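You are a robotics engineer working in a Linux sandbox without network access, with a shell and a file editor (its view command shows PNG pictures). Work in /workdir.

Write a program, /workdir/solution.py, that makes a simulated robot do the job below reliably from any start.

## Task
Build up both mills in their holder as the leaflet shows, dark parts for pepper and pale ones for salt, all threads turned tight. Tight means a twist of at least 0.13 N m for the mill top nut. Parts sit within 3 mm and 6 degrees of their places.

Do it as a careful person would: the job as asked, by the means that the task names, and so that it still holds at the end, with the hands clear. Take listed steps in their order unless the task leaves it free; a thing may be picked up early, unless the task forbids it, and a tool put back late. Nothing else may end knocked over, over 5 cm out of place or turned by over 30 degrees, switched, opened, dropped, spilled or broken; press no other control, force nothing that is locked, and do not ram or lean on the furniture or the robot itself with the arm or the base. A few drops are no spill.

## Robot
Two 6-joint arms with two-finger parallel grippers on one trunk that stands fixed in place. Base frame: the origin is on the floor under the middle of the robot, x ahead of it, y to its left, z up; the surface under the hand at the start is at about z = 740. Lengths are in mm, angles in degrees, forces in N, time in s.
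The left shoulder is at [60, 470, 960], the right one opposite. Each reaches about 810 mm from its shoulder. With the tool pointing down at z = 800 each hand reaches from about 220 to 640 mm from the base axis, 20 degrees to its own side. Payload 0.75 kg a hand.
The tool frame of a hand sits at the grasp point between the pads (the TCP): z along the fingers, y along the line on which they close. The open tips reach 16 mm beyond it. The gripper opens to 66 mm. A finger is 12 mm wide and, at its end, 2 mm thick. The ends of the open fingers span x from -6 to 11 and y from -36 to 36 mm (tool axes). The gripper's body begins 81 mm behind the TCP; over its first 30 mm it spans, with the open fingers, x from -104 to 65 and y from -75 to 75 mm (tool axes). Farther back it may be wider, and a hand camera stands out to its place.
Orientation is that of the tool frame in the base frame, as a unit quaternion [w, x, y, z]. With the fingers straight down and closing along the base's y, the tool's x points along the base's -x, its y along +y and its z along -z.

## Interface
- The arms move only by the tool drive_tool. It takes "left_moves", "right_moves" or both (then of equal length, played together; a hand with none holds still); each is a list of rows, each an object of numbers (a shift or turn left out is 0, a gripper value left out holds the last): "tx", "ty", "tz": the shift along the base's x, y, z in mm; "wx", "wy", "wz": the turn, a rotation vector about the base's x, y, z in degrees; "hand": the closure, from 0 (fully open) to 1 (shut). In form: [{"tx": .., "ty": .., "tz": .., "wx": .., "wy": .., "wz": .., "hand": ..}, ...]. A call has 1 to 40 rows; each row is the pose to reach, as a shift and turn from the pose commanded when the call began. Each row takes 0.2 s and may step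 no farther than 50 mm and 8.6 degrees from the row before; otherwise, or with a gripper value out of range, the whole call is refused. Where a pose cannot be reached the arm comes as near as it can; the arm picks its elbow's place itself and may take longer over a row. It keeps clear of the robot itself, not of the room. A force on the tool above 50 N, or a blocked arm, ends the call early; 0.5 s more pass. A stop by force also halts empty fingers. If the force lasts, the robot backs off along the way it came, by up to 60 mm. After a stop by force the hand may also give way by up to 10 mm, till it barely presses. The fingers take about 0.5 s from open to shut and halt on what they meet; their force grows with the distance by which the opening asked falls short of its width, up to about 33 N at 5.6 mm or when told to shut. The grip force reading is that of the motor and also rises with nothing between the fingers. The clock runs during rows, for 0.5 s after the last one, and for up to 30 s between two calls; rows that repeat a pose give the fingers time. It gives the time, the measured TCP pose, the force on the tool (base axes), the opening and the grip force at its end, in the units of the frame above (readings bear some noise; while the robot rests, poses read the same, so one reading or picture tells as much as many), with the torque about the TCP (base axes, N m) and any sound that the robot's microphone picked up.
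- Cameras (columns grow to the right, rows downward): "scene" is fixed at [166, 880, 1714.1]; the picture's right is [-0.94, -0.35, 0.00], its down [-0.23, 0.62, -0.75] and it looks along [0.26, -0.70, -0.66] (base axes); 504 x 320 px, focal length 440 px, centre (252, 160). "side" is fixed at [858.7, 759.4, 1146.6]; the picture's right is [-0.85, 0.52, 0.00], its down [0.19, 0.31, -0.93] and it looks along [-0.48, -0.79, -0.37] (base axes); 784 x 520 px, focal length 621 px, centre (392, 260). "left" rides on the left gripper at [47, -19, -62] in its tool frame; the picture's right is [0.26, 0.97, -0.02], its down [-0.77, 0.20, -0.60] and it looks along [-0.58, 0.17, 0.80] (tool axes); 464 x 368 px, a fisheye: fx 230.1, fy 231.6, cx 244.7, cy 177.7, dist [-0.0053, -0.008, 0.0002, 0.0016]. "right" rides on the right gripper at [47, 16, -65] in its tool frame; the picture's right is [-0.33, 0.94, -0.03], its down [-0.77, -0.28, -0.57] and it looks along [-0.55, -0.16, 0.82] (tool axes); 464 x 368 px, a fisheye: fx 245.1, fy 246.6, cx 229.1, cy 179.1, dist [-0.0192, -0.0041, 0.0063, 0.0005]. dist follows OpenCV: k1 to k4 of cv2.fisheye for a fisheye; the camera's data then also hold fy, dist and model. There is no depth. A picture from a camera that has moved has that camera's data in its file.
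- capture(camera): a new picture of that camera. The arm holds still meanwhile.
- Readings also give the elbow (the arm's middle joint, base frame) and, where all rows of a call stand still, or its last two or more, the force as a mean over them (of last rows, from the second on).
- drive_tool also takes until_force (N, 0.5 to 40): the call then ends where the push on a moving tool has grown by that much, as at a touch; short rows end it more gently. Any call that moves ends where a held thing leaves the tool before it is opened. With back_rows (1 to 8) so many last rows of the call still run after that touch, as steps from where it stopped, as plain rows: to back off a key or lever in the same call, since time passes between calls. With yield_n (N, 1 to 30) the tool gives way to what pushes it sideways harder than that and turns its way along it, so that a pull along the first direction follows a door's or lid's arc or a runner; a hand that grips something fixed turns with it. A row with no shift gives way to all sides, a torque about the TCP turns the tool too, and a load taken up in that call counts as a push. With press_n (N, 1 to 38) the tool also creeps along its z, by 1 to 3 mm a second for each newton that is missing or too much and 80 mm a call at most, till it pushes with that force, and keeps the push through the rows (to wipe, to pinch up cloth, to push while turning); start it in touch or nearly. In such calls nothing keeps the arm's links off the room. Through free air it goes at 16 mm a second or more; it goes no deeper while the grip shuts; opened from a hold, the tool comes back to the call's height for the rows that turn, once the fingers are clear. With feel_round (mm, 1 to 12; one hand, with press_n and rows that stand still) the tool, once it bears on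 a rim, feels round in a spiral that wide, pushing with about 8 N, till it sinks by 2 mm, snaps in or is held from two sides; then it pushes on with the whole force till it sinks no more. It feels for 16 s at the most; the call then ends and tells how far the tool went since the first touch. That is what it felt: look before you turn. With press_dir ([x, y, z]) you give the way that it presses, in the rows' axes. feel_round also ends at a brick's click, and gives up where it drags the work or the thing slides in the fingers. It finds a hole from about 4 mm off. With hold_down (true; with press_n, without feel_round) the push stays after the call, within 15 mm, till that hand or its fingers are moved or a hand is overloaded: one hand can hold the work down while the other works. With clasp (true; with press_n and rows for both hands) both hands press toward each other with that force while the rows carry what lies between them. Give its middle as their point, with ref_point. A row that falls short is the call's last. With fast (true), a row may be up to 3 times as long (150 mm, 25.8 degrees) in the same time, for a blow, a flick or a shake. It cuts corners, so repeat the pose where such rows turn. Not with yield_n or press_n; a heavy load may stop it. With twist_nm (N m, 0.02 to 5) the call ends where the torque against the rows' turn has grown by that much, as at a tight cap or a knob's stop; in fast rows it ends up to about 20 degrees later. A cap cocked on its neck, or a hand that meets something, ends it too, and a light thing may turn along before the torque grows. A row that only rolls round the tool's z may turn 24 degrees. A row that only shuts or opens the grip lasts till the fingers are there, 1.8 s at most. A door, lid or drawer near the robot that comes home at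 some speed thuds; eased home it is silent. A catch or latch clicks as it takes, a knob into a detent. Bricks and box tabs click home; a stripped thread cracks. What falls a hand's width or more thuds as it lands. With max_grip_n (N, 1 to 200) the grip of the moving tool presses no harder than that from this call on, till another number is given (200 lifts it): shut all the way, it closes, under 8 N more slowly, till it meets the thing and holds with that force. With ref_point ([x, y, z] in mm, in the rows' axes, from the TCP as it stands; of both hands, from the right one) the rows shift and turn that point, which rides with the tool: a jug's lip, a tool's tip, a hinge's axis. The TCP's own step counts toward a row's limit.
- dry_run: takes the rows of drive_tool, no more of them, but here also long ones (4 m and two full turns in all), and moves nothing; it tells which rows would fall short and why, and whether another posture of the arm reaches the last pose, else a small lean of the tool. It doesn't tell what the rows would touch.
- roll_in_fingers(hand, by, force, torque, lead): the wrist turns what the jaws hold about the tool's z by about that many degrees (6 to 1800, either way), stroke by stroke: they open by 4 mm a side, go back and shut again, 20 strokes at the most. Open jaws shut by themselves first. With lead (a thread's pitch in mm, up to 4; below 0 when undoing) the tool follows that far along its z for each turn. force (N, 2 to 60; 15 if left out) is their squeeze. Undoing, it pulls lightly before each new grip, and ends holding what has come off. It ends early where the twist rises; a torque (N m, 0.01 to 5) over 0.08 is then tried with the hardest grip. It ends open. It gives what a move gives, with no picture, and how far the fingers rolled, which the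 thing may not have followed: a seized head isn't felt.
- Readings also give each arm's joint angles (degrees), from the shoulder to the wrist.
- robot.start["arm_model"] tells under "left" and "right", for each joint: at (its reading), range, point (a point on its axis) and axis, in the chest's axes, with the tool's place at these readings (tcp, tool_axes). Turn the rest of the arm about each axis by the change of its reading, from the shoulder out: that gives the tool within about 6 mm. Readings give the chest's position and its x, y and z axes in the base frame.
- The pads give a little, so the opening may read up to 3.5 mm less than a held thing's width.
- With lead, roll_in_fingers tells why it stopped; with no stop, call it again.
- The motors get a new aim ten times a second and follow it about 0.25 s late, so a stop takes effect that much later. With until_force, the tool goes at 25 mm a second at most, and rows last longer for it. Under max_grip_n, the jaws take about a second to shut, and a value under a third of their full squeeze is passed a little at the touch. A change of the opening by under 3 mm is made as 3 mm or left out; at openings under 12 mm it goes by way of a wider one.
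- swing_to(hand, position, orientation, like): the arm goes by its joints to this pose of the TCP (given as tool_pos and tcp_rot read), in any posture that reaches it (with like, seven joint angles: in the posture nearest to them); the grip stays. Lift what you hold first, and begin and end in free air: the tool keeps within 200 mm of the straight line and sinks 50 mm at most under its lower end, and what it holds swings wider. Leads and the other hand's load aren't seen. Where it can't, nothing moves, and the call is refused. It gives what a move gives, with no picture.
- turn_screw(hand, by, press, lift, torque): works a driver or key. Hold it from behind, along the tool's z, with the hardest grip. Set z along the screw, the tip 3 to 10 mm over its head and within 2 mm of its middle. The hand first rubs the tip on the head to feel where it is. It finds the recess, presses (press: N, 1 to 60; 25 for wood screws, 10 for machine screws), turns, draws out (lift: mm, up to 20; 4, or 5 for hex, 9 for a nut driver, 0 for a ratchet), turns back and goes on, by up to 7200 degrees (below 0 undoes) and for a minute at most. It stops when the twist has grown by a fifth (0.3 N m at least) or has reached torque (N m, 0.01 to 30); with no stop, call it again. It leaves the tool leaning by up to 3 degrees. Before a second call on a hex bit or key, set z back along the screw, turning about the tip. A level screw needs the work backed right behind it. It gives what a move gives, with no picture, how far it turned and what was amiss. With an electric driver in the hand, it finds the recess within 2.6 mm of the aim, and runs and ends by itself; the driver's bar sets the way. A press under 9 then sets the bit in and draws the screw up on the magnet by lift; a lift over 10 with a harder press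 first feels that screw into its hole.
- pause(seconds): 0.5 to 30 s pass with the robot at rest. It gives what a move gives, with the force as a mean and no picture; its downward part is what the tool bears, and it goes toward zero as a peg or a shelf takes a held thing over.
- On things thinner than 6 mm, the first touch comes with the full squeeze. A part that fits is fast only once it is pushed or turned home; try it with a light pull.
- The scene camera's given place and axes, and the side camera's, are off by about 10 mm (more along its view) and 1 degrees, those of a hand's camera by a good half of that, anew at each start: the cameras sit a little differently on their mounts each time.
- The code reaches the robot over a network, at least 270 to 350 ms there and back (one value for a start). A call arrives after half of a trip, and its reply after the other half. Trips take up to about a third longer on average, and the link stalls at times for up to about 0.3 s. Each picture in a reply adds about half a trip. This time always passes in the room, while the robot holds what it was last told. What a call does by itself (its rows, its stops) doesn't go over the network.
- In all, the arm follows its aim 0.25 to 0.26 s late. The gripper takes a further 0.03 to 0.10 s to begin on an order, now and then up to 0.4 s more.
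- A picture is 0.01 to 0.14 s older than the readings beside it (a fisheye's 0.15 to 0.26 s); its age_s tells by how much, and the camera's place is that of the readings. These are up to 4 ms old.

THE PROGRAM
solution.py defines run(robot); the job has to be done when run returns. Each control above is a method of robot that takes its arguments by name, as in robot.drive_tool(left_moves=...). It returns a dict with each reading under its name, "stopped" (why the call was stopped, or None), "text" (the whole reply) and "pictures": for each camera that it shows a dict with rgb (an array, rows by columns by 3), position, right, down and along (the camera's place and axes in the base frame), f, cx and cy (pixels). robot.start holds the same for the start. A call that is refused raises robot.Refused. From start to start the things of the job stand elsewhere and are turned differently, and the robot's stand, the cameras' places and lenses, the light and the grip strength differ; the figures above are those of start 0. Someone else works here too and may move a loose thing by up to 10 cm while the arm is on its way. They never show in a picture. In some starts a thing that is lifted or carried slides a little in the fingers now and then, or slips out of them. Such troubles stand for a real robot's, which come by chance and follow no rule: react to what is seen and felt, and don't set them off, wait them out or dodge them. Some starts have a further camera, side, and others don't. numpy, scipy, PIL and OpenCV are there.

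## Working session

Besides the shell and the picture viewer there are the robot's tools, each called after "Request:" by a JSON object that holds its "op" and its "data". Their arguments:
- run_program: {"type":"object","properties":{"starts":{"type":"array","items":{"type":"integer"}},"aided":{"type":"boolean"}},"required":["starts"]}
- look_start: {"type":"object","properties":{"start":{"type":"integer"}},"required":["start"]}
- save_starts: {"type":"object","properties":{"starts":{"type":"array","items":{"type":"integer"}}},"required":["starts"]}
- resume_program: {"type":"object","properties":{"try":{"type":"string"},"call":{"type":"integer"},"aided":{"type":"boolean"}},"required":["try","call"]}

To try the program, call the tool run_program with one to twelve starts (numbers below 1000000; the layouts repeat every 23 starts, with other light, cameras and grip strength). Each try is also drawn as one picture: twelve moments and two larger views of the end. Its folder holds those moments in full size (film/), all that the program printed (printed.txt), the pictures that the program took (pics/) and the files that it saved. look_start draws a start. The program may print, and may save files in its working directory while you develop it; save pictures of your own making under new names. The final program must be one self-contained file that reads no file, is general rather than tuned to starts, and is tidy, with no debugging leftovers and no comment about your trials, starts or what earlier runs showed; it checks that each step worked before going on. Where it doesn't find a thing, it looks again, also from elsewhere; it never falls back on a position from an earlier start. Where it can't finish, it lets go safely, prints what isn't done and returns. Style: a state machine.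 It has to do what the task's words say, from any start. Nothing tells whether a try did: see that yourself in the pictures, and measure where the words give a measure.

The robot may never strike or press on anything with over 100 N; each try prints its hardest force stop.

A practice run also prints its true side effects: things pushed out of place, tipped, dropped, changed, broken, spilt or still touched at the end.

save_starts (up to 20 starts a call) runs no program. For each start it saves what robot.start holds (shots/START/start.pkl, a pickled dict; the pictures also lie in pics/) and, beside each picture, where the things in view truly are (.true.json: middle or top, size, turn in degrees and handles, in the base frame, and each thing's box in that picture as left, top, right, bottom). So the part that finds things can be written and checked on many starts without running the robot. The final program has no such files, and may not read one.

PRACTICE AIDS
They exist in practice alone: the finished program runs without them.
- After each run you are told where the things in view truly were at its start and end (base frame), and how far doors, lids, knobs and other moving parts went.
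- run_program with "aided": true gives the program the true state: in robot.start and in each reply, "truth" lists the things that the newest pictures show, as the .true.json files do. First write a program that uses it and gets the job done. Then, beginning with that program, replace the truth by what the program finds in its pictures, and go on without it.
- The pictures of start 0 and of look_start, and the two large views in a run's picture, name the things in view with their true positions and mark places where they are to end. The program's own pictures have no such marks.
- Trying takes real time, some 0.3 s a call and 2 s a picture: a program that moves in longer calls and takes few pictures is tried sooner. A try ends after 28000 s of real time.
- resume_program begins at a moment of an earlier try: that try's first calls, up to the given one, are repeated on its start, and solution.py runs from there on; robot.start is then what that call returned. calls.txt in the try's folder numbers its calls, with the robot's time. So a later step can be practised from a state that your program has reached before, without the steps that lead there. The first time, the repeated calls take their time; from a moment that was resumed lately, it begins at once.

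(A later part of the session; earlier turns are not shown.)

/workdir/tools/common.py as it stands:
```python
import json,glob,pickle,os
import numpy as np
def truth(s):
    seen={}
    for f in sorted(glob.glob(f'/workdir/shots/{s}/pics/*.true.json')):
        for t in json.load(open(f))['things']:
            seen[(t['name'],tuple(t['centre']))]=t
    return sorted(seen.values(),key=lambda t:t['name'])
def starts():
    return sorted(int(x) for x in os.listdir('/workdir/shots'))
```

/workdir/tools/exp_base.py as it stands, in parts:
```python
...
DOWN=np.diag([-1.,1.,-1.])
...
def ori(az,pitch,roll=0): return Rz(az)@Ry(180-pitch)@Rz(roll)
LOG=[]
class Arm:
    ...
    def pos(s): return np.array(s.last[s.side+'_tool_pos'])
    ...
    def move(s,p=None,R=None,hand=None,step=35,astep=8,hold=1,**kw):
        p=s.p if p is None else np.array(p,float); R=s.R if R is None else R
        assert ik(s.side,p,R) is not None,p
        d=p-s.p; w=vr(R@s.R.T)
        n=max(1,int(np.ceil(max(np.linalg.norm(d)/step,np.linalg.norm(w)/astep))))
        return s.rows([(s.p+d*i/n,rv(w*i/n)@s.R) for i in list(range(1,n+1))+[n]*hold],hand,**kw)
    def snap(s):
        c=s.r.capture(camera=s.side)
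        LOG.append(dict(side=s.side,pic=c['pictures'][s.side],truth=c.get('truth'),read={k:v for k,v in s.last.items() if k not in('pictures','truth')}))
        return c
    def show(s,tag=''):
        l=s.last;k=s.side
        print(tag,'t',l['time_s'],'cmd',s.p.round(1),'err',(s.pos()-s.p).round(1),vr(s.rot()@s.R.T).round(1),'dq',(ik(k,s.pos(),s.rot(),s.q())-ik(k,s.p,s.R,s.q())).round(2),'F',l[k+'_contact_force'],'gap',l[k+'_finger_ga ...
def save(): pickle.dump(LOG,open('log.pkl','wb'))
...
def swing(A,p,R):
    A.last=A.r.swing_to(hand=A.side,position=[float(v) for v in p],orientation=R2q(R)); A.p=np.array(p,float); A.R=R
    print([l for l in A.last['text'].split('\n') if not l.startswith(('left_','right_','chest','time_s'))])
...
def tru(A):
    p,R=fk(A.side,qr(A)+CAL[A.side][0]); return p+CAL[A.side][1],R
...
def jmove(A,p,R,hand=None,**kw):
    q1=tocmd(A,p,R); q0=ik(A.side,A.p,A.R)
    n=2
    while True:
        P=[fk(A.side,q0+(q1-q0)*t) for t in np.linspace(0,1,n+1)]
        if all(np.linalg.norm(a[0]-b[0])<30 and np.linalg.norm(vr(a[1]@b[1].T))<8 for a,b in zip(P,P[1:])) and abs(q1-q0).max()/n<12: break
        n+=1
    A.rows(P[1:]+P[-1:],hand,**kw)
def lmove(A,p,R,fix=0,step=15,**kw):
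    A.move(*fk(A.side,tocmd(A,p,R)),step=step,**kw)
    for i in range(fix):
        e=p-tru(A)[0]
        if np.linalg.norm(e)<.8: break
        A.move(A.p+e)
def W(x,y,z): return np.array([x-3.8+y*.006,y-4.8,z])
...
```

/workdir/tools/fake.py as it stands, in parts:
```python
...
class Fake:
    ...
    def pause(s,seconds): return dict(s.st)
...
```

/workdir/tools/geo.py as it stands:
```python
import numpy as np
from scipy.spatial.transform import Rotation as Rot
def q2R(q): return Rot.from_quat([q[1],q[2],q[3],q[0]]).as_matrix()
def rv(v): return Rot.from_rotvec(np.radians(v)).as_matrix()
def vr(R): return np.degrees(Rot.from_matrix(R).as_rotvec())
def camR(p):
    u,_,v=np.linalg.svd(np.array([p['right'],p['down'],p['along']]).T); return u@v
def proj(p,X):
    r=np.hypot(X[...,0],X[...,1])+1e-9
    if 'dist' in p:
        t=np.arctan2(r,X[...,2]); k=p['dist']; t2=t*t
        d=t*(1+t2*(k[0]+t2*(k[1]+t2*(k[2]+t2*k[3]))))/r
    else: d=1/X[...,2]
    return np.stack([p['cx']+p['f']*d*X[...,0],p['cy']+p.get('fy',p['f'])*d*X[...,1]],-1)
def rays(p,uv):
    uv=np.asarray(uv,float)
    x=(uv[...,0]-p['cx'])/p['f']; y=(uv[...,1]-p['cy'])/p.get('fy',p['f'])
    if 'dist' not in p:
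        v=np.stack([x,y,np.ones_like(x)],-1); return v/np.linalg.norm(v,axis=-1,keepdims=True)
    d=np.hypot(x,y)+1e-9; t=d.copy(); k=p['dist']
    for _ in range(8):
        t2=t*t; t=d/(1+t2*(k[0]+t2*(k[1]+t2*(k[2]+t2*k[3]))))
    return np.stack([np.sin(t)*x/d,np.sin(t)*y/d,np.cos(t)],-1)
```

View /workdir/view/b.png

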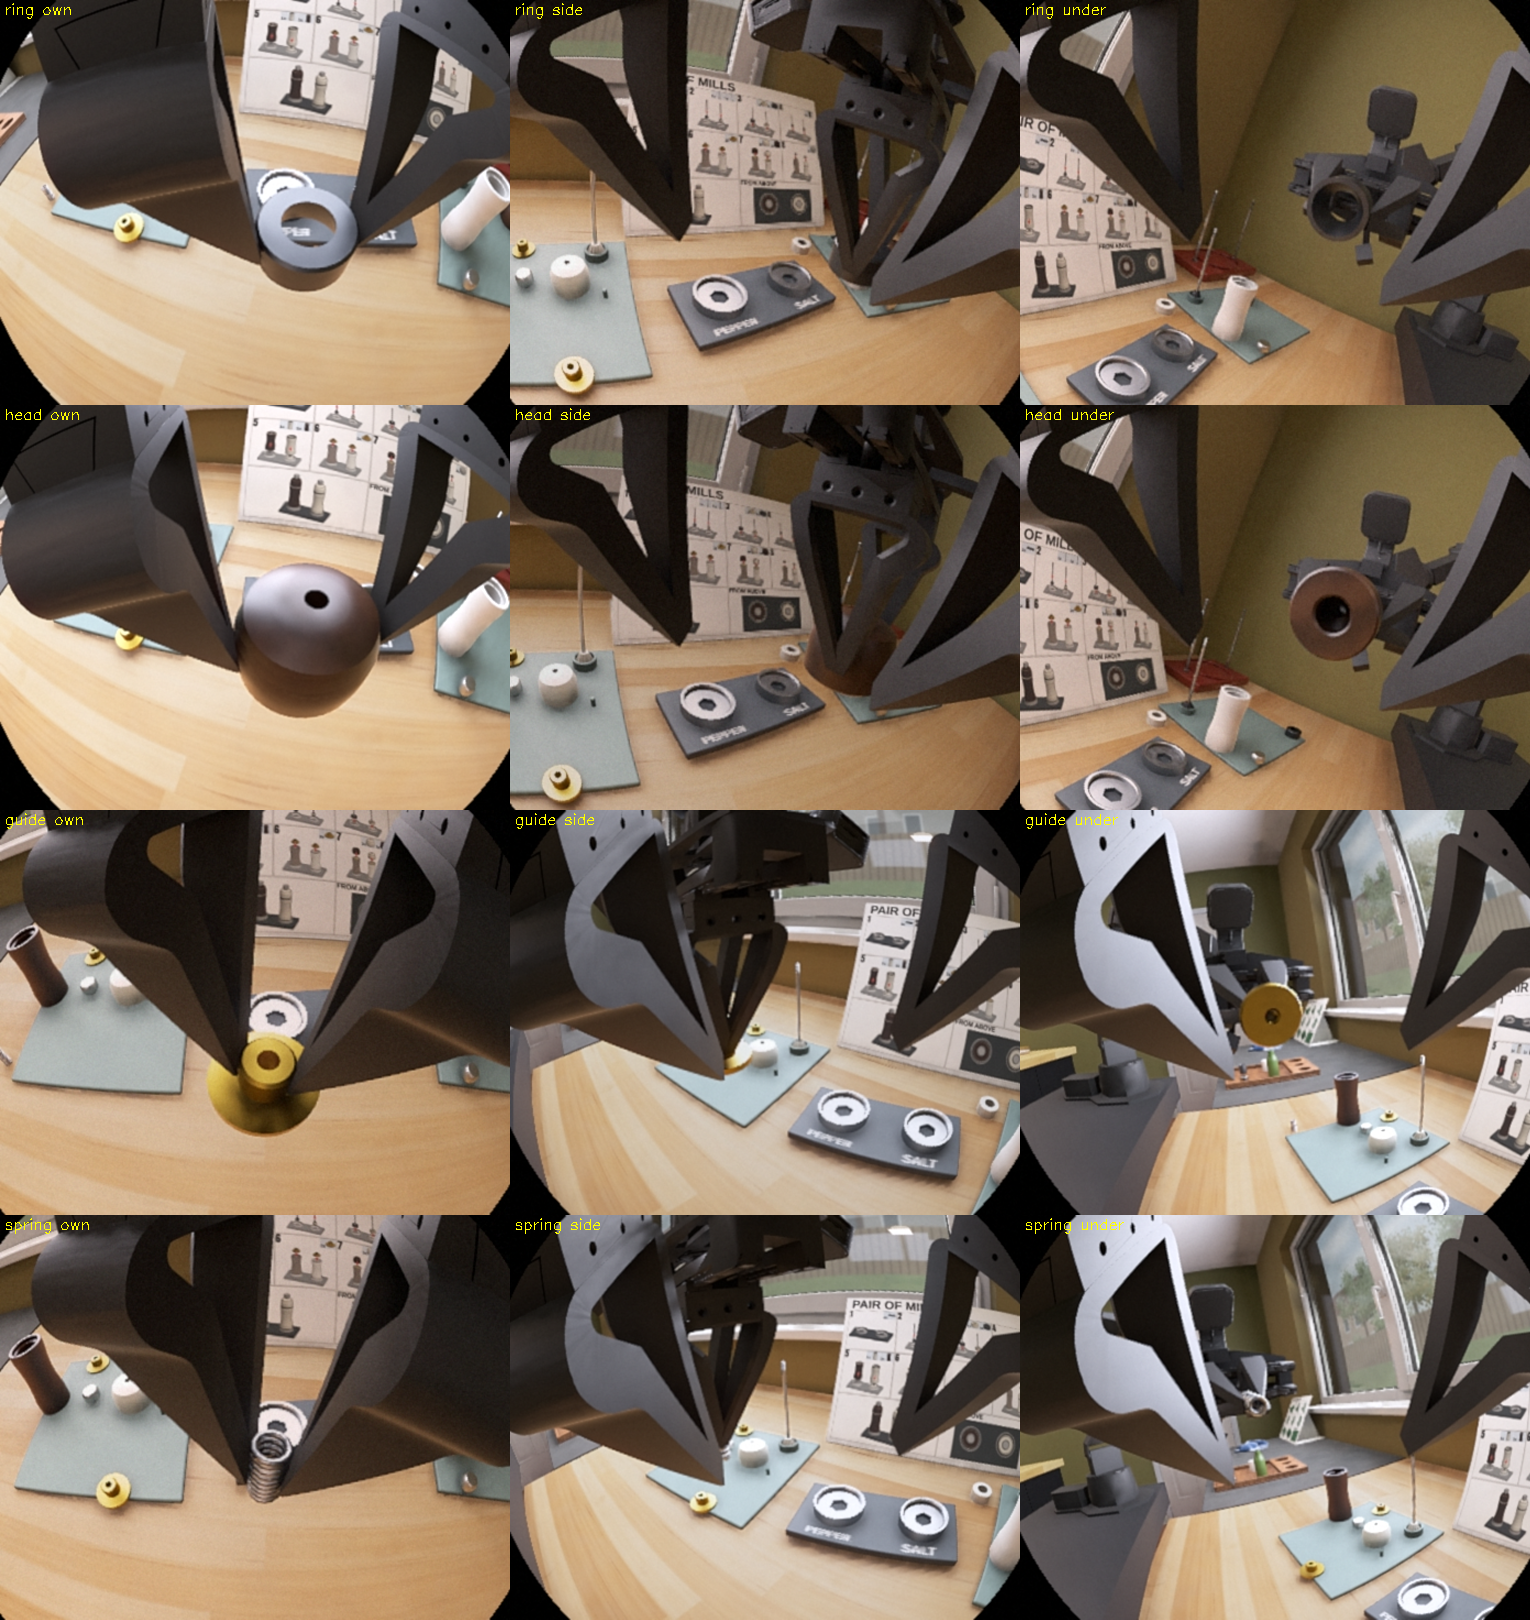

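View /workdir/view/a.png

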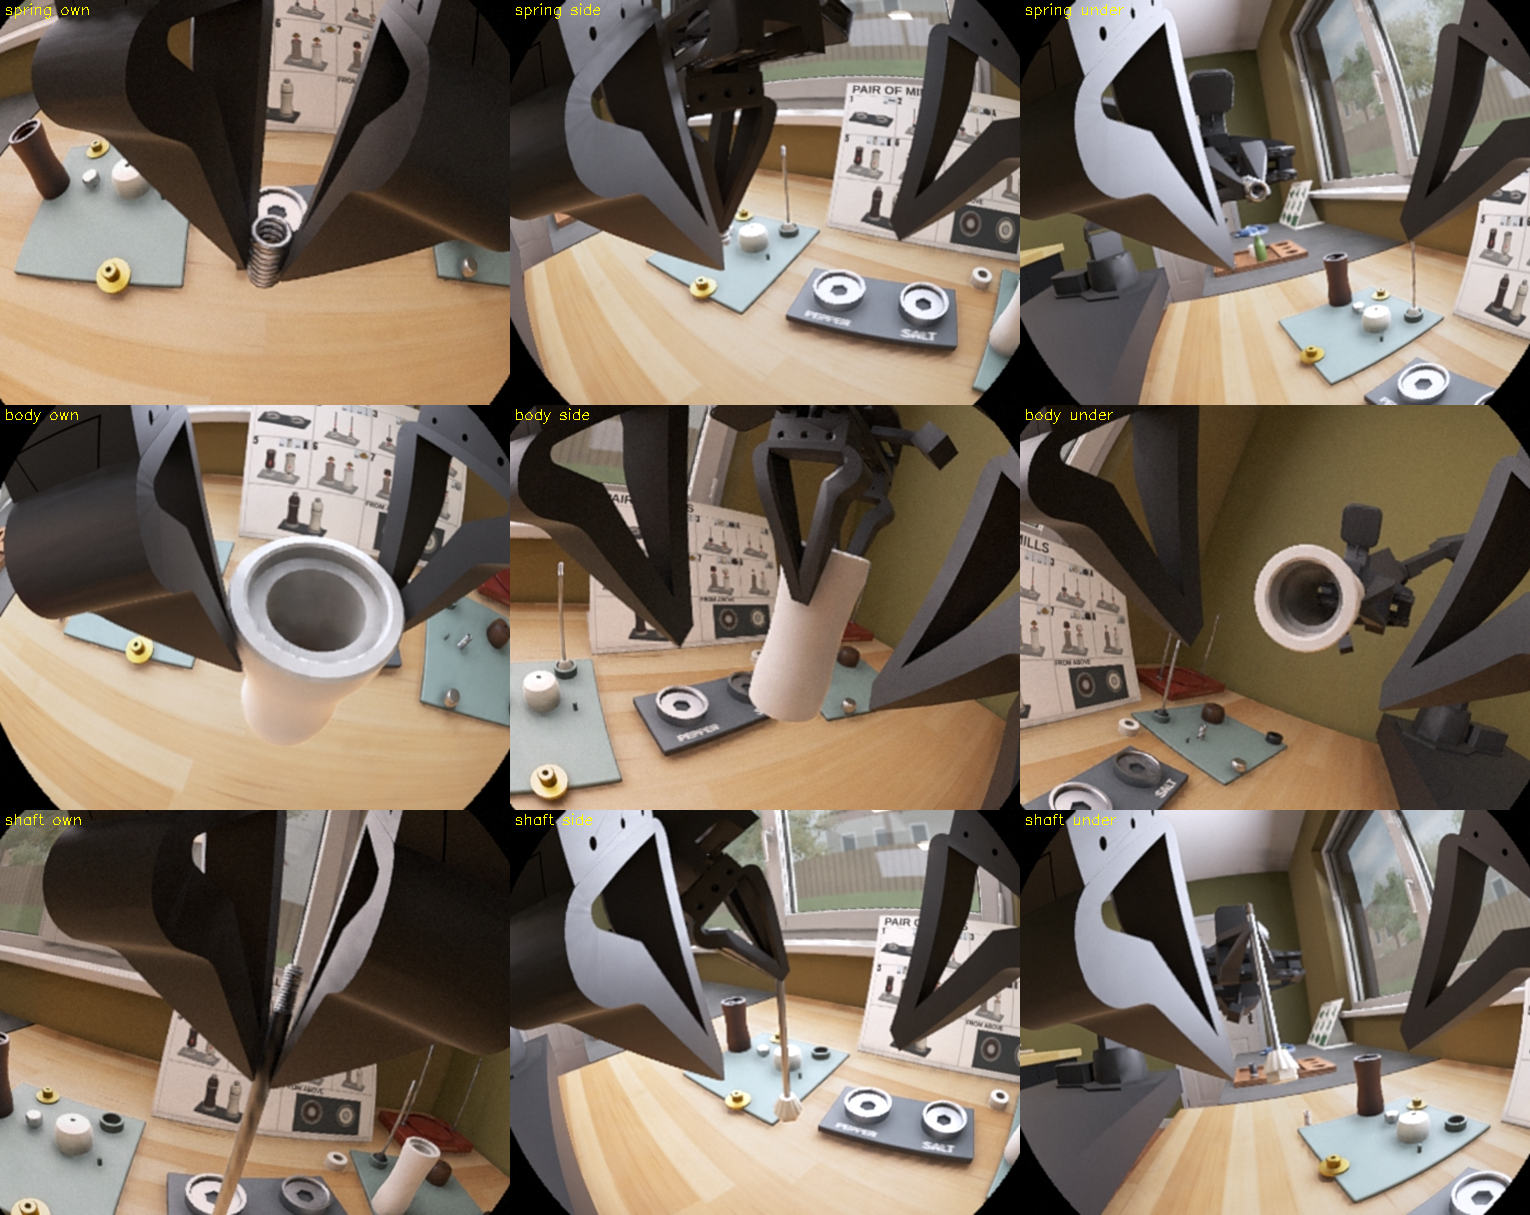

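```bash
cd /workdir; cat > /tmp/z.py <<'EOF'
import pickle,cv2,numpy as np
L={e['tag']:e for f in('009','010') for e in pickle.load(open(f'runs/{f}_start5/log.pkl','rb')) if 'tag' in e}
ims=[]
for t,x,y,r in(('shaft under',1282-1020,1062-810,30),('shaft side',790-510,1105-810,30),('guide under',1270-1020,1014-810,35),('nut under',(1447-1114)/1.2*1.1,(635-442)/1.2*1.1,30),('head under',1335-1020,613-405,50),('ring under',1338-1020,212,40),('shaft own',285,1010-810,50),('spring own',270,250,40)):
    i=L[t]['pic']['rgb'][::-1,::-1,::-1]; x=int(x/1.1);y=int(y/1.1)
    ims.append(cv2.resize(i[y-r:y+r,x-r:x+r],(360,360),interpolation=cv2.INTER_CUBIC))
cv2.imwrite('view/a.png',np.vstack([np.hstack(ims[:4]),np.hstack(ims[4:])]))
EOF
python /tmp/z.py
```

```text
(no output)
```

View /workdir/view/a.png

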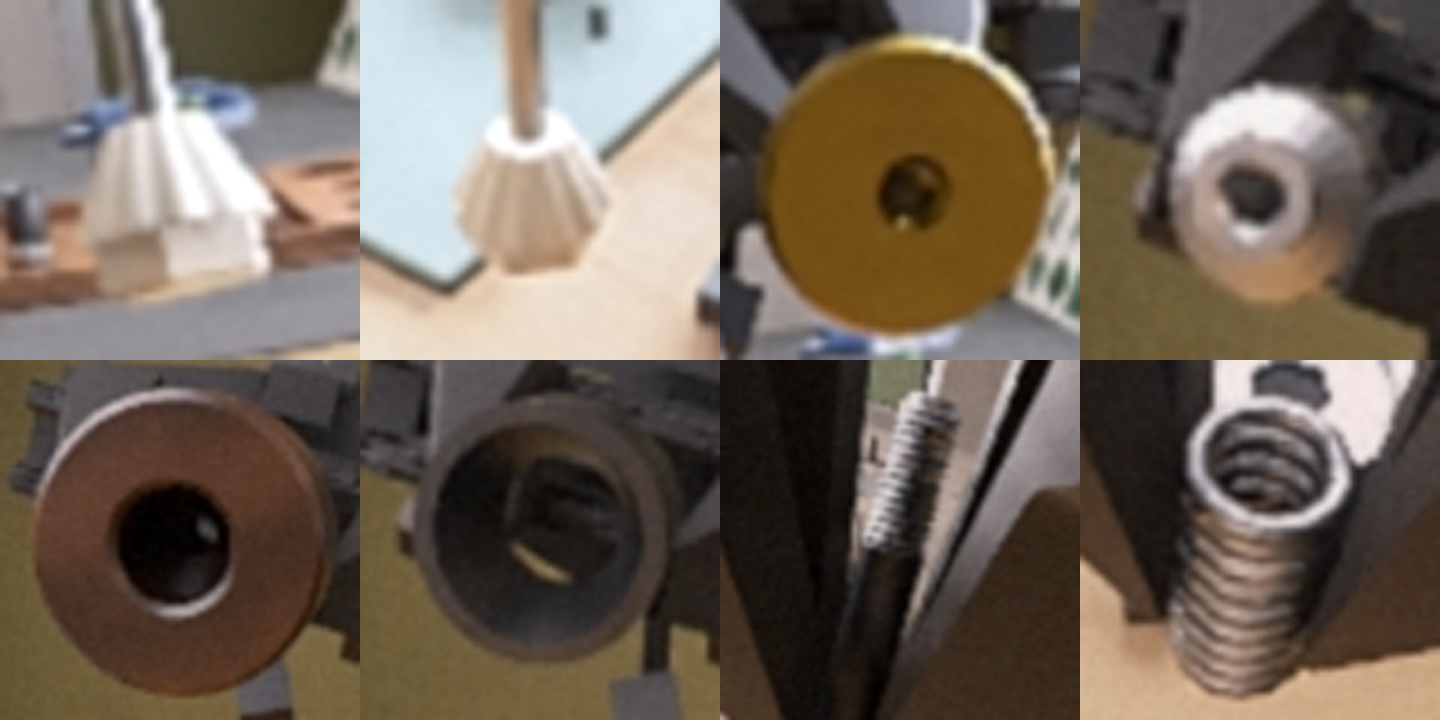

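```bash
cd /workdir; cat > tools/exp_run.py <<'EOF'
def run(robot):
    t0=time.time()
    L=Arm(robot,'left'); R=Arm(robot,'right')
    swing(L,[300,280,1000],DOWN); swing(R,[300,-280,1000],DOWN)
    def look(A,tag):
        A.last=robot.pause(seconds=.5); c=A.snap(); LOG[-1]['tag']=tag
        print(tag,[(t['centre'],t['yaw'],t['size']) for t in c['truth'] if 'holder' in t['name']])
    try:
        jmove(L,[440,60,850],ori(-70,30))
        c=W(512+54*np.cos(np.radians(-82)),-58+54*np.sin(np.radians(-82)),760)
        Q=ori(38,15); g=c-16*Q[:,2]-2.5*Q[:,0]
        jmove(R,g+80*Z,Q,hand=.6); lmove(R,g+15*Z,Q,2); look(L,'above'); look(R,'own')
        for i in range(4): R.move(R.p-6*Z); R.show(); print(tru(R)[0]-g)
        look(L,'in')
        for i in range(8):
            R.move(R.p+[-8,0,0]); R.show()
            if np.linalg.norm(R.pos()-R.p)>22: break
        look(L,'drag')
        if np.linalg.norm(R.pos()-R.p)<22:
            R.move(R.p+[-70,0,0],step=10); R.show(); look(L,'drag2')
        R.move(R.pos()); R.move(R.p+60*Z); look(L,'end')
    finally: save(); print(time.time()-t0)
EOF
cat tools/exp_base.py tools/exp_run.py > solution.py
```

```text
(no output)
```

Request:
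{"op": "run_program", "data": {"starts": [5], "aided": true}}

```text
start 5: the program ran to its end; ended at 45 s after 34 calls; force stops 0; side effects: none; picture: runs/011_start5/film.png
truly, at the start (base frame, mm): mill holder middle [512.0, -58.0, 746.0], turned -82.0 degrees; pepper grinder shaft middle [612.0, -284.0, 818.0], turned 159.0 degrees; pepper grinder ring middle [415.0, -412.0, 747.0], turned 97.0 degrees; mill spring middle [448.0, 342.0, 745.0], turned -91.0 degrees; pepper mill body middle [561.0, 306.0, 792.0], turned -24.0 degrees; shaft guide middle [434.0, 165.0, 748.0], turned -140.0 degrees; pepper mill head middle [552.0, -393.0, 757.0], turned 127.0 degrees; salt grinder shaft middle [622.0, 142.0, 818.0], turned -30.0 degrees; salt grinder ring middle [620.0, -202.0, 739.0], turned -46.0 degrees; mill spring middle [524.0, -289.0, 753.0], turned -73.0 degrees; salt mill body middle [504.0, -240.0, 792.0], turned 28.0 degrees; shaft guide middle [635.0, 259.0, 748.0], turned -159.0 degrees; salt mill head middle [561.0, 173.0, 757.0], turned 160.0 degrees; mill top nut middle [564.0, 237.0, 749.0], turned -170.0 degrees; mill top nut middle [434.0, -246.0, 749.0], turned 71.0 degrees; parts board middle [542.0, 208.0, 742.0], turned -88.0 degrees
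truly, at the end (base frame, mm): mill holder middle [422.0, -69.0, 746.0], turned -114.0 degrees; pepper grinder shaft middle [612.0, -284.0, 818.0], turned 159.0 degrees; pepper grinder ring middle [415.0, -412.0, 747.0], turned 97.0 degrees; mill spring middle [448.0, 342.0, 745.0], turned -91.0 degrees; pepper mill body middle [561.0, 306.0, 792.0], turned -24.0 degrees; shaft guide middle [434.0, 165.0, 748.0], turned -140.0 degrees; pepper mill head middle [552.0, -393.0, 757.0], turned 127.0 degrees; salt grinder shaft middle [622.0, 142.0, 818.0], turned -30.0 degrees; salt grinder ring middle [620.0, -202.0, 739.0], turned -46.0 degrees; mill spring middle [524.0, -289.0, 753.0], turned -73.0 degrees; salt mill body middle [504.0, -240.0, 792.0], turned 28.0 degrees; shaft guide middle [635.0, 259.0, 748.0], turned -159.0 degrees; salt mill head middle [561.0, 173.0, 757.0], turned 160.0 degrees; mill top nut middle [564.0, 237.0, 749.0], turned -170.0 degrees; mill top nut middle [434.0, -246.0, 749.0], turned 71.0 degrees; parts board middle [542.0, 208.0, 742.0], turned -88.0 degrees
[]
[]
above [([512.0, -58.0, 746.0], -82.0, [209.0, 99.0, 30.0])]
own [([512.0, -58.0, 746.0], -82.0, [209.0, 99.0, 30.0])]
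 t 19.3 cmd [ 522.8 -110.2  796.3] err [-4.  -3.1 -6. ] [-0.5  0.7  0.1] dq [-0.01  0.11  0.89  0.05 -0.11 -0.12] F [-4.6, -2.9, 3.4] gap 26.0 0.1 
[ 0.06 -0.37 10.61]
 t 20.5 cmd [ 522.8 -110.2  790.3] err [-4.1 -3.1 -7.1] [-0.6  0.8  0.1] dq [-0.02  0.28  0.77  0.11 -0.05 -0.16] F [-5.0, -4.0, 3.0] gap 26.0 0.1 
[-0.08 -0.31  3.49]
 t 21.7 cmd [ 522.8 -110.2  784.3] err [-3.6 -2.8 -5.5] [-0.5  0.6 -0. ] dq [ 0.01  0.12  0.79 -0.03 -0.14  0.06] F [-3.7, -3.0, 4.7] gap 26.0 0.0 
[ 0.39  0.06 -0.93]
 t 22.9 cmd [ 522.8 -110.2  778.3] err [-4.  -3.5 -4.1] [-0.7  0.8 -0. ] dq [-0.02 -0.03  0.73 -0.08  0.33  0.08] F [-8.3, -6.6, 8.0] gap 26.0 0.0 
[-0.03 -0.63 -5.52]
in [([512.0, -58.0, 746.0], -82.0, [209.0, 99.0, 30.0])]
 t 25.9 cmd [ 514.8 -110.2  778.3] err [ 4.3 -3.4 -3.9] [ 0.  -0.2 -0.1] dq [-0.53  0.58 -0.26  0.06 -0.48 -0.45] F [13.4, 8.0, 3.3] gap 26.2 0.5 
 t 27.2 cmd [ 506.8 -110.2  778.3] err [ 5.7 -5.  -3.9] [ 0.1 -0.3 -0.3] dq [-0.75  0.54 -0.15  0.08 -0.66 -0.58] F [13.3, 8.5, 3.1] gap 26.2 0.5 
 t 28.4 cmd [ 498.8 -110.2  778.3] err [ 7.7 -6.6 -3.6] [ 0.2 -0.2 -1.2] dq [-0.99  0.59 -0.3  -0.04 -0.57  0.23] F [14.7, 8.5, 2.4] gap 25.7 0.0 
 t 29.6 cmd [ 490.8 -110.2  778.3] err [ 9.5 -7.6 -3.7] [ 0.2 -0.1 -1.7] dq [-1.18  0.73 -0.54 -0.08 -0.45  0.57] F [13.8, 7.6, 2.9] gap 25.7 0.0 
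 t 30.8 cmd [ 482.8 -110.2  778.3] err [ 9.9 -8.2 -3.7] [ 0.2 -0.1 -1.7] dq [-1.28  0.7  -0.47 -0.04 -0.49  0.44] F [13.5, 7.4, 3.0] gap 25.7 0.0 
 t 32.0 cmd [ 474.8 -110.2  778.3] err [ 9.1 -8.2 -3.8] [ 0.4 -0.1 -1.8] dq [-1.28  0.57 -0.17  0.1  -0.71  0.46] F [13.7, 6.3, 3.4] gap 25.7 0.1 
 t 33.3 cmd [ 466.8 -110.2  778.3] err [ 8.9 -8.2 -3.8] [ 0.4 -0.1 -1.8] dq [-1.28  0.53 -0.08  0.1  -0.76  0.46] F [11.2, 7.9, 4.2] gap 25.7 0.0 
 t 34.5 cmd [ 458.8 -110.2  778.3] err [ 9.1 -7.9 -3.9] [ 0.2 -0.  -1.6] dq [-1.27  0.65 -0.32  0.04 -0.49  0.29] F [11.7, 7.3, 2.3] gap 25.7 0.0 
drag [([479.0, -63.0, 746.0], -98.0, [209.0, 99.0, 30.0])]
 t 38.7 cmd [ 388.8 -110.2  778.3] err [ 8.6 -6.6 -4.1] [ 0.2 -0.  -1.6] dq [-1.26  0.64 -0.12 -0.07 -0.66  0.41] F [10.7, 7.7, 2.1] gap 25.8 0.1 
drag2 [([423.0, -68.0, 746.0], -114.0, [209.0, 99.0, 30.0])]
end [([422.0, -69.0, 746.0], -114.0, [209.0, 99.0, 30.0])]
36.08330249786377
```

View /workdir/runs/011_start5/film.png

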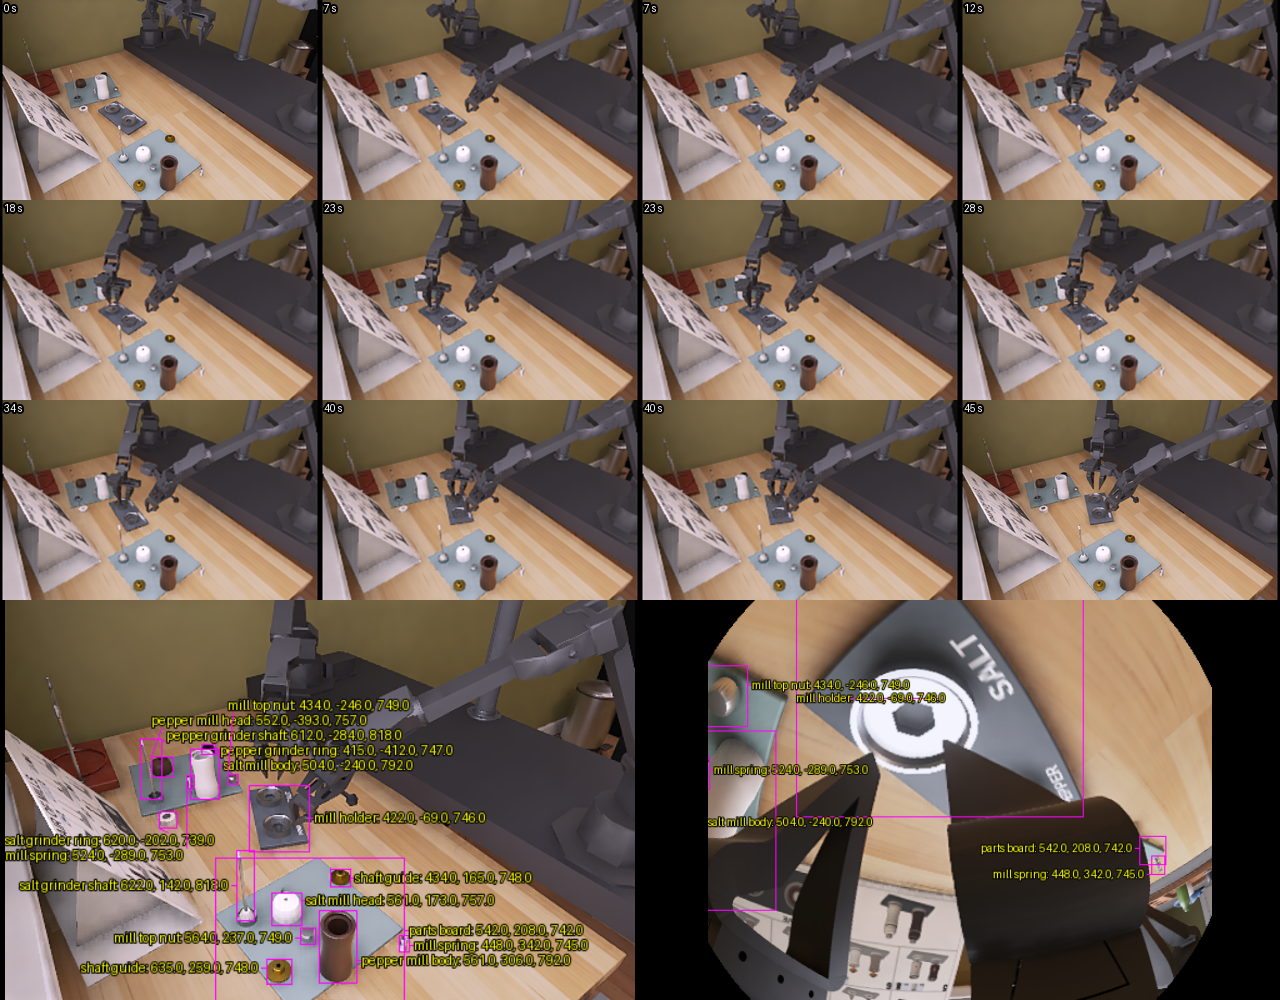

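```bash
cd /workdir; cat > /tmp/z.py <<'EOF'
import sys; sys.path.insert(0,'tools')
from common import *
import numpy as np, collections
D=collections.defaultdict(list)
for s in starts():
    T=truth(s); T=list(T.values()) if isinstance(T,dict) else T
    h=[t for t in T if 'holder' in t['name']][0]; k=h['size'][0]/200
    for t in T: D[t['name'].replace('salt ','').replace('pepper ','')].append(np.array(t['size'])/k)
    print(s,k,end='; ')
print()
for n,v in D.items(): print(n,len(v),np.mean(v,0).round(2),np.std(v,0).round(2))
EOF
python /tmp/z.py; cat tools/sfm.py tools/cal3.py
```

```text
0 0.98; 1 1.005; 2 1.04; 3 1.025; 5 1.045; 6 1.01; 7 0.995; 8 1.02; 9 0.995; 10 0.975; 11 1.01; 12 1.01; 13 1.03; 14 1.005; 16 0.98; 17 1.04; 18 1.035; 19 0.99; 20 0.985; 21 1.035; 22 1.01; 23 0.98; 24 1.005; 25 1.04; 26 1.025; 27 1.0; 28 1.045; 38 1.01; 
mill holder 28 [200.    95.18  28.63] [0.   0.29 0.26]
mill spring 56 [11.22 11.22 26.69] [0.3  0.3  0.27]
mill top nut 56 [23.79 23.79 17.58] [0.27 0.27 0.29]
parts board 28 [218.99 223.72  21.  ] [0.43 0.36 0.3 ]
grinder ring 56 [33.01 33.01 15.21] [0.33 0.33 0.26]
grinder shaft 56 [ 24.36  23.97 150.89] [0.31 0.28 0.34]
mill body 56 [47.84 47.84 99.98] [0.26 0.26 0.34]
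mill head 56 [46.88 46.88 34.32] [0.26 0.26 0.33]
shaft guide 56 [35.69 35.69 16.17] [0.24 0.24 0.26]
import sys; sys.path.insert(0,'/workdir/tools')
from exp_base import *
from geo import camR,proj,rays
import cv2
from scipy.optimize import least_squares
import scipy.sparse as sp, scipy.sparse.linalg as spl
def feats(p,R,c,z0,fm,res=1.0):
    xs=np.arange(170,900,res); ys=np.arange(-650,650,res)
    G=np.stack(np.broadcast_arrays(xs[:,None],ys[None],z0),-1).astype(np.float32)
    X=(G-c.astype(np.float32))@R.astype(np.float32); uv=proj(p,X).astype(np.float32)-.5
    g=np.log(p['rgb'].astype(np.float32)@np.float32([.2,.35,.45])+10)
    w=cv2.remap(g,uv,None,cv2.INTER_CUBIC)
    m=cv2.remap(fm,uv,None,cv2.INTER_NEAREST)&(np.linalg.norm(X,axis=-1)<2.0*(c[2]-z0))
    mf=m.astype(np.float32)
    w=w-cv2.GaussianBlur(w*mf,(0,0),12)/(cv2.GaussianBlur(mf,(0,0),12)+1e-4)
    w=(128+100*np.arcsinh(w/0.03)/3*mf).clip(0,255).astype(np.uint8)
    S=cv2.SIFT_create(1500,contrastThreshold=0.02,edgeThreshold=8)
    k=S.detect(w,cv2.erode(m,np.ones((13,13))))
    k=list({(round(a.pt[0],1),round(a.pt[1],1)):a for a in k if a.size<12}.values())
    for a in k: a.angle=0
    k,d=S.compute(w,k)
    P=np.array([[170+a.pt[1]*res,-650+a.pt[0]*res,z0] for a in k])
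    v=(P-c)@R
    return P,v/np.linalg.norm(v,axis=1,keepdims=True),d,w
def tracks(F,gate):
    par={}
    def find(a):
        while par.setdefault(a,a)!=a: par[a]=par[par[a]]; a=par[a]
        return a
    for i in range(len(F)):
        for j in range(i):
            a,b=F[i],F[j]
            D=(a[2]**2).sum(1)[:,None]+(b[2]**2).sum(1)[None]-2*a[2]@b[2].T
            far=np.hypot(a[0][:,None,0]-b[0][None,:,0],a[0][:,None,1]-b[0][None,:,1])>gate
            D[far]=2e5
            o=np.argpartition(D,1,axis=1)[:,:2]; r=np.arange(len(D)); ok=(D[r,o[:,0]]<.5*D[r,o[:,1]])&(D[r,o[:,0]]<7e4)&(D.argmin(0)[o[:,0]]==r)
            if ok.sum()<12: continue
            ia,ib=r[ok],o[ok,0]
            H,inl=cv2.findHomography(a[0][ia,:2],b[0][ib,:2],cv2.RANSAC,1.5)
            if H is None or inl.sum()<10: continue
            for x,y in zip(ia[inl[:,0]>0],ib[inl[:,0]>0]): par[find((i,x))]=find((j,y))
    T={}
    for a in list(par): T.setdefault(find(a),[]).append(a)
    return [t for t in T.values() if len({a[0] for a in t})==len(t)]
def skew(v):
    o=np.zeros(v.shape+(3,)); o[...,0,1]=-v[...,2];o[...,0,2]=v[...,1];o[...,1,2]=-v[...,0]; return o-o.swapaxes(-1,-2)
def ba(F,T,Rs,cs,R0,c0,z0):
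    ci=np.array([a[0] for t in T for a in t]); pi=np.array([k for k,t in enumerate(T) for a in t]); v=np.array([F[a[0]][1][a[1]] for t in T for a in t])
    P=np.array([np.mean([F[a[0]][0][a[1]] for a in t],0) for t in T]); n=len(F); m=len(ci)
    Rs=Rs.copy();cs=cs.copy()
    for it in range(25):
        d=P[pi]-cs[ci]; l=np.linalg.norm(d,axis=1,keepdims=True); u=d/l; w=np.einsum('nij,nj->ni',Rs[ci],v)
        r=(u-w)*245/.4; e=np.linalg.norm(r,axis=1); sc=max(1.5,50*.6**it); W=1/np.sqrt(1+(e/sc)**2)
        Jp=(np.eye(3)-u[:,:,None]*u[:,None])/l[:,:,None]
        J=np.concatenate([skew(w),-Jp,Jp],2)*(245/.4*W)[:,None,None]
        cols=np.concatenate([6*ci[:,None]+np.arange(6),6*n+3*pi[:,None]+np.arange(3)],1)
        A=sp.csr_matrix((J.ravel(),(np.repeat(np.arange(3*m),9),np.repeat(cols[:,None],3,1).ravel())),shape=(3*m,6*n+3*len(P)))
        dz=P[:,2]-z0
        pw=np.r_[np.tile([1/.1]*3+[1/15]*3,n),np.c_[0*dz+1e-3,0*dz+1e-3,2/np.sqrt(1+(dz/.7)**2)].ravel()]
        pr=np.r_[np.c_[Rot.from_matrix(Rs@R0.swapaxes(1,2)).as_rotvec(),cs-c0].ravel(),np.c_[0*dz,0*dz,dz].ravel()]
        x=spl.spsolve((A.T@A+sp.diags(pw**2)).tocsc(),-A.T@(r*W[:,None]).ravel()-pw**2*pr,permc_spec='MMD_AT_PLUS_A')
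        xc=x[:6*n].reshape(n,6); Rs=Rot.from_rotvec(xc[:,:3]).as_matrix()@Rs; cs=cs+xc[:,3:]; P=P+x[6*n:].reshape(-1,3)
    print('tracks',len(T),'obs',m,'med px',np.median(e)*.4,np.bincount(ci[e<3],minlength=n))
    return Rs,cs,P,np.bincount(ci[e<3],minlength=n)
if __name__=='__main__':
    run=sys.argv[1]
    L=[e for e in pickle.load(open(f'{run}/log.pkl','rb')) if 'pic' in e and e['read'][e['side']+'_finger_gap']>60]
    z0=[t for e in L for t in e['truth'] if t['name']=='mill holder'][0]['foot_top_z'][0]
    fm={}
    for side in('left','right'):
        a=np.array([e['pic']['rgb'][...,0].astype(int)-e['pic']['rgb'][...,2] for e in L if e['side']==side])
        if len(a): fm[side]=cv2.erode((np.percentile(a,90,axis=0)>35).astype(np.uint8),np.ones((5,5)))
    R0=np.array([camR(e['pic']) for e in L]); c0=np.array([e['pic']['position'] for e in L]); Rs,cs=R0,c0
    for gate in(90,25):
        F=[feats(e['pic'],R,c,z0,fm[e['side']]) for e,R,c in zip(L,Rs,cs)]
        Rs,cs,P,cnt=ba(F,tracks(F,gate),Rs,cs,R0,c0,z0)
    cv2.imwrite('/workdir/view/a.png',np.vstack([F[3][3],F[36%len(F)][3]]))
    pickle.dump((L,Rs,cs,cnt,z0),open(f'{run}/sfm.pkl','wb'))
import sys; sys.path.insert(0,'/workdir/tools')
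from sfm import *
from errmodel import chain
import os
run=sys.argv[1]
L,Rs,cs,cnt,z0=pickle.load(open(f'{run}/sfm.pkl','rb'))
if not os.path.exists(f'{run}/m.pkl'):
    fm={}
    for side in('left','right'):
        a=np.array([e['pic']['rgb'][...,0].astype(int)-e['pic']['rgb'][...,2] for e in L if e['side']==side])
        fm[side]=cv2.erode((np.percentile(a,90,axis=0)>35).astype(np.uint8),np.ones((5,5)))
    t=time.time()
    F=[feats(e['pic'],R,c,z0,fm[e['side']]) for e,R,c in zip(L,Rs,cs)]; print(time.time()-t,len(F[0][0]))
    M=[]
    for i in range(len(F)):
        for j in range(i):
            a,b=F[i],F[j]
            D=(a[2]**2).sum(1)[:,None]+(b[2]**2).sum(1)[None]-2*a[2]@b[2].T
            o=np.argpartition(D,1,axis=1)[:,:2]; r=np.arange(len(D)); ok=(D[r,o[:,0]]<.5*D[r,o[:,1]])&(D[r,o[:,0]]<5e4)&(D.argmin(0)[o[:,0]]==r)
            for x,y in zip(r[ok],o[ok,0]): M.append(np.r_[i,j,a[1][x],b[1][y]])
    pickle.dump(np.array(M),open(f'{run}/m.pkl','wb'))
M=pickle.load(open(f'{run}/m.pkl','rb')); I,J=M[:,0].astype(int),M[:,1].astype(int); print(len(M))
sd=np.array([e['side']=='right' for e in L]).astype(int)
mount={};Q=[];T=[]
for side in('left','right'):
    es=[e for e in L if e['side']==side]
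    mount[side]=(Rot.from_matrix([q2R(e['read'][side+'_tcp_rot']).T@camR(e['pic']) for e in es]),np.array([q2R(e['read'][side+'_tcp_rot']).T@(e['pic']['position']-e['read'][side+'_tool_pos']) for e in es]))
    print('mount spread',np.degrees((mount[side][0]*mount[side][0].mean().inv()).as_rotvec()).std(0),mount[side][1].std(0))
    mount[side]=mount[side][0].mean().as_matrix(),mount[side][1].mean(0)
for e in L:
    s=e['side']; R=camR(e['pic'])@mount[s][0].T; q=ik(s,e['pic']['position']-R@mount[s][1],R); Q.append(q); T.append(chain(s,q)[4]); ax,pt,p,_,_=chain(s,q); e['fr']=np.array([ax[j]@(np.cross((p-pt[j])/1000,e['read'][s+'_contact_force'])+e['read'][s+'_moment']) for j in range(3)])
names=dict(X=6,O=6,T=3,W=2,C=4,K=4,S=6,Ln=2,B=2,P=4,F=3); off=dict(zip(names,np.r_[0,np.cumsum(list(names.values()))])); N=sum(names.values())
def cams(x):
    x=x.reshape(2,N); Rs=[];cs=[]
    for e,q,t,k in zip(L,Q,T,sd):
        g=lambda n:x[k,off[n]:off[n]+names[n]]; s=e['side']
        qq=q+g('O')+np.r_[0,g('C'),0]*t+g('S')*(q-[30,25,75,0,85,0])/100+np.r_[0,0,0,g('B'),0]*np.tanh(t/.03)
        qq[:3]+=g('F')*e['fr']
        ax,pt,p,R,_=chain(s,qq); W=rv(np.r_[g('W'),0])
        p=p+g('Ln')[0]*(pt[2]-pt[1])/300*0+g('Ln')[1]*(pt[3]-pt[2])/300
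        p=p+sum(np.radians(g('P')[j])*np.cross(ax[j+1],p-pt[j+1]) for j in range(4))
        p=SH[s]+W@(p-SH[s])+g('T'); R=W@R
        Rs.append(R@rv(g('X')[:3])@mount[s][0]); cs.append(p+R@(mount[s][1]+g('X')[3:]))
    return np.array(Rs),np.array(cs)
def lens(v,K):
    t=np.arccos(v[:,2:3].clip(-1,1)); u=v[:,:2]/np.linalg.norm(v[:,:2],axis=1,keepdims=True)*t
    u=u*(1+K[:,:1]/100+K[:,1:2]/100*t*t)+K[:,2:]/245; t=np.linalg.norm(u,axis=1,keepdims=True)
    return np.c_[u/t*np.sin(t),np.cos(t)]
def epi(x,pts=False):
    Rs,cs=cams(x); K=x.reshape(2,N)[:,off['K']:off['K']+4]
    a=np.einsum('nij,nj->ni',Rs[I],lens(M[:,2:5],K[sd[I]])); b=np.einsum('nij,nj->ni',Rs[J],lens(M[:,5:8],K[sd[J]])); d=cs[J]-cs[I]
    n=np.cross(a,b)
    if pts:
        ta=(np.cross(d,b)*n).sum(1)/(n*n).sum(1); return cs[I]+a*ta[:,None],np.linalg.norm(n,axis=1)
    return 245*(n*d).sum(1)/np.sqrt((np.cross(a,d)**2).sum(1)+(np.cross(b,d)**2).sum(1))
sig=dict(X=[.5]*3+[4]*3,O=[1,1,1,2,2,3],T=[10]*3,W=[1,1],C=[.3,.5,2,2],K=[1,1,3,3],S=[2]*6,Ln=[2,2],B=[.5,.5],P=[2]*4,F=[.2]*3)
x=np.zeros(2*N)
for use in sys.argv[2:]:
    use=use.split(',')
    S=np.tile(np.concatenate([np.array(sig[n])*(n in use) for n in names]),2); idx=np.nonzero(S)[0]; x[S==0]=0
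    for it in range(4):
        r=epi(x); Jm=np.array([(epi(x+np.eye(2*N)[k]*1e-3)-r)/1e-3 for k in idx]).T; dx=np.zeros(len(idx))
        for k in range(15):
            rr=r+Jm@dx; sc=max(.5,2*np.median(abs(rr))); w=1/(1+(rr/sc)**2)/sc**2/10
            dx=np.linalg.solve(Jm.T@(Jm*w[:,None])+np.diag(S[idx]**-2),-Jm.T@(w*r)-x[idx]/S[idx]**2)
        x[idx]+=dx
    r=epi(x); P,sn=epi(x,True); ok=(abs(r)<1)&(sn>.25)&(abs(P[:,2]-z0)<25)&((P[:,0]<400))
    co=least_squares(lambda c:P[ok,2]-z0-c[0]-np.radians(c[1])*(P[ok,0]-350)-np.radians(c[2])*P[ok,1],np.zeros(3),loss='soft_l1',f_scale=.3)
    print(use,'med %.4f'%np.median(abs(r)),'cost %.1f'%np.log(1+(r/.5)**2).sum(),'table',ok.sum(),co.x,np.median(abs(co.fun)).round(2))
    if len(M)>1 and (abs(r)>3).mean()>.1: m=(abs(r)<1.5)&(P[:,2]>z0-20)&(P[:,2]<z0+270)&(P[:,0]<950)&(sn>.1); M,I,J=M[m],I[m],J[m]; print(len(M)); continue
    for k in range(2): print('    ',*[f'{n}{x[k*N+off[n]:k*N+off[n]+names[n]]}' for n in use])
pickle.dump((L,*cams(x),z0),open(f'{run}/cal.pkl','wb'))

R0,c0=cams(x); out=[]
for i in range(len(L)):
    m=(I==i)|(J==i)
    if m.sum()<150: continue
    def f(y):
        global cams
        R=R0.copy();c=c0.copy();R[i]=rv(y[:3])@R[i];c[i]+=y[3:]
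        cams=lambda x:(R,c)
        return epi(x)[m]
    g=least_squares(f,np.zeros(6),loss='soft_l1',f_scale=.3,max_nfev=6); out.append(np.r_[g.x,np.sqrt(np.diag(np.linalg.inv(g.jac.T@g.jac)))*.4,np.median(abs(g.fun)),np.median(abs(f(np.zeros(6))))])
print('per picture',np.median(abs(np.array(out)),0))
```

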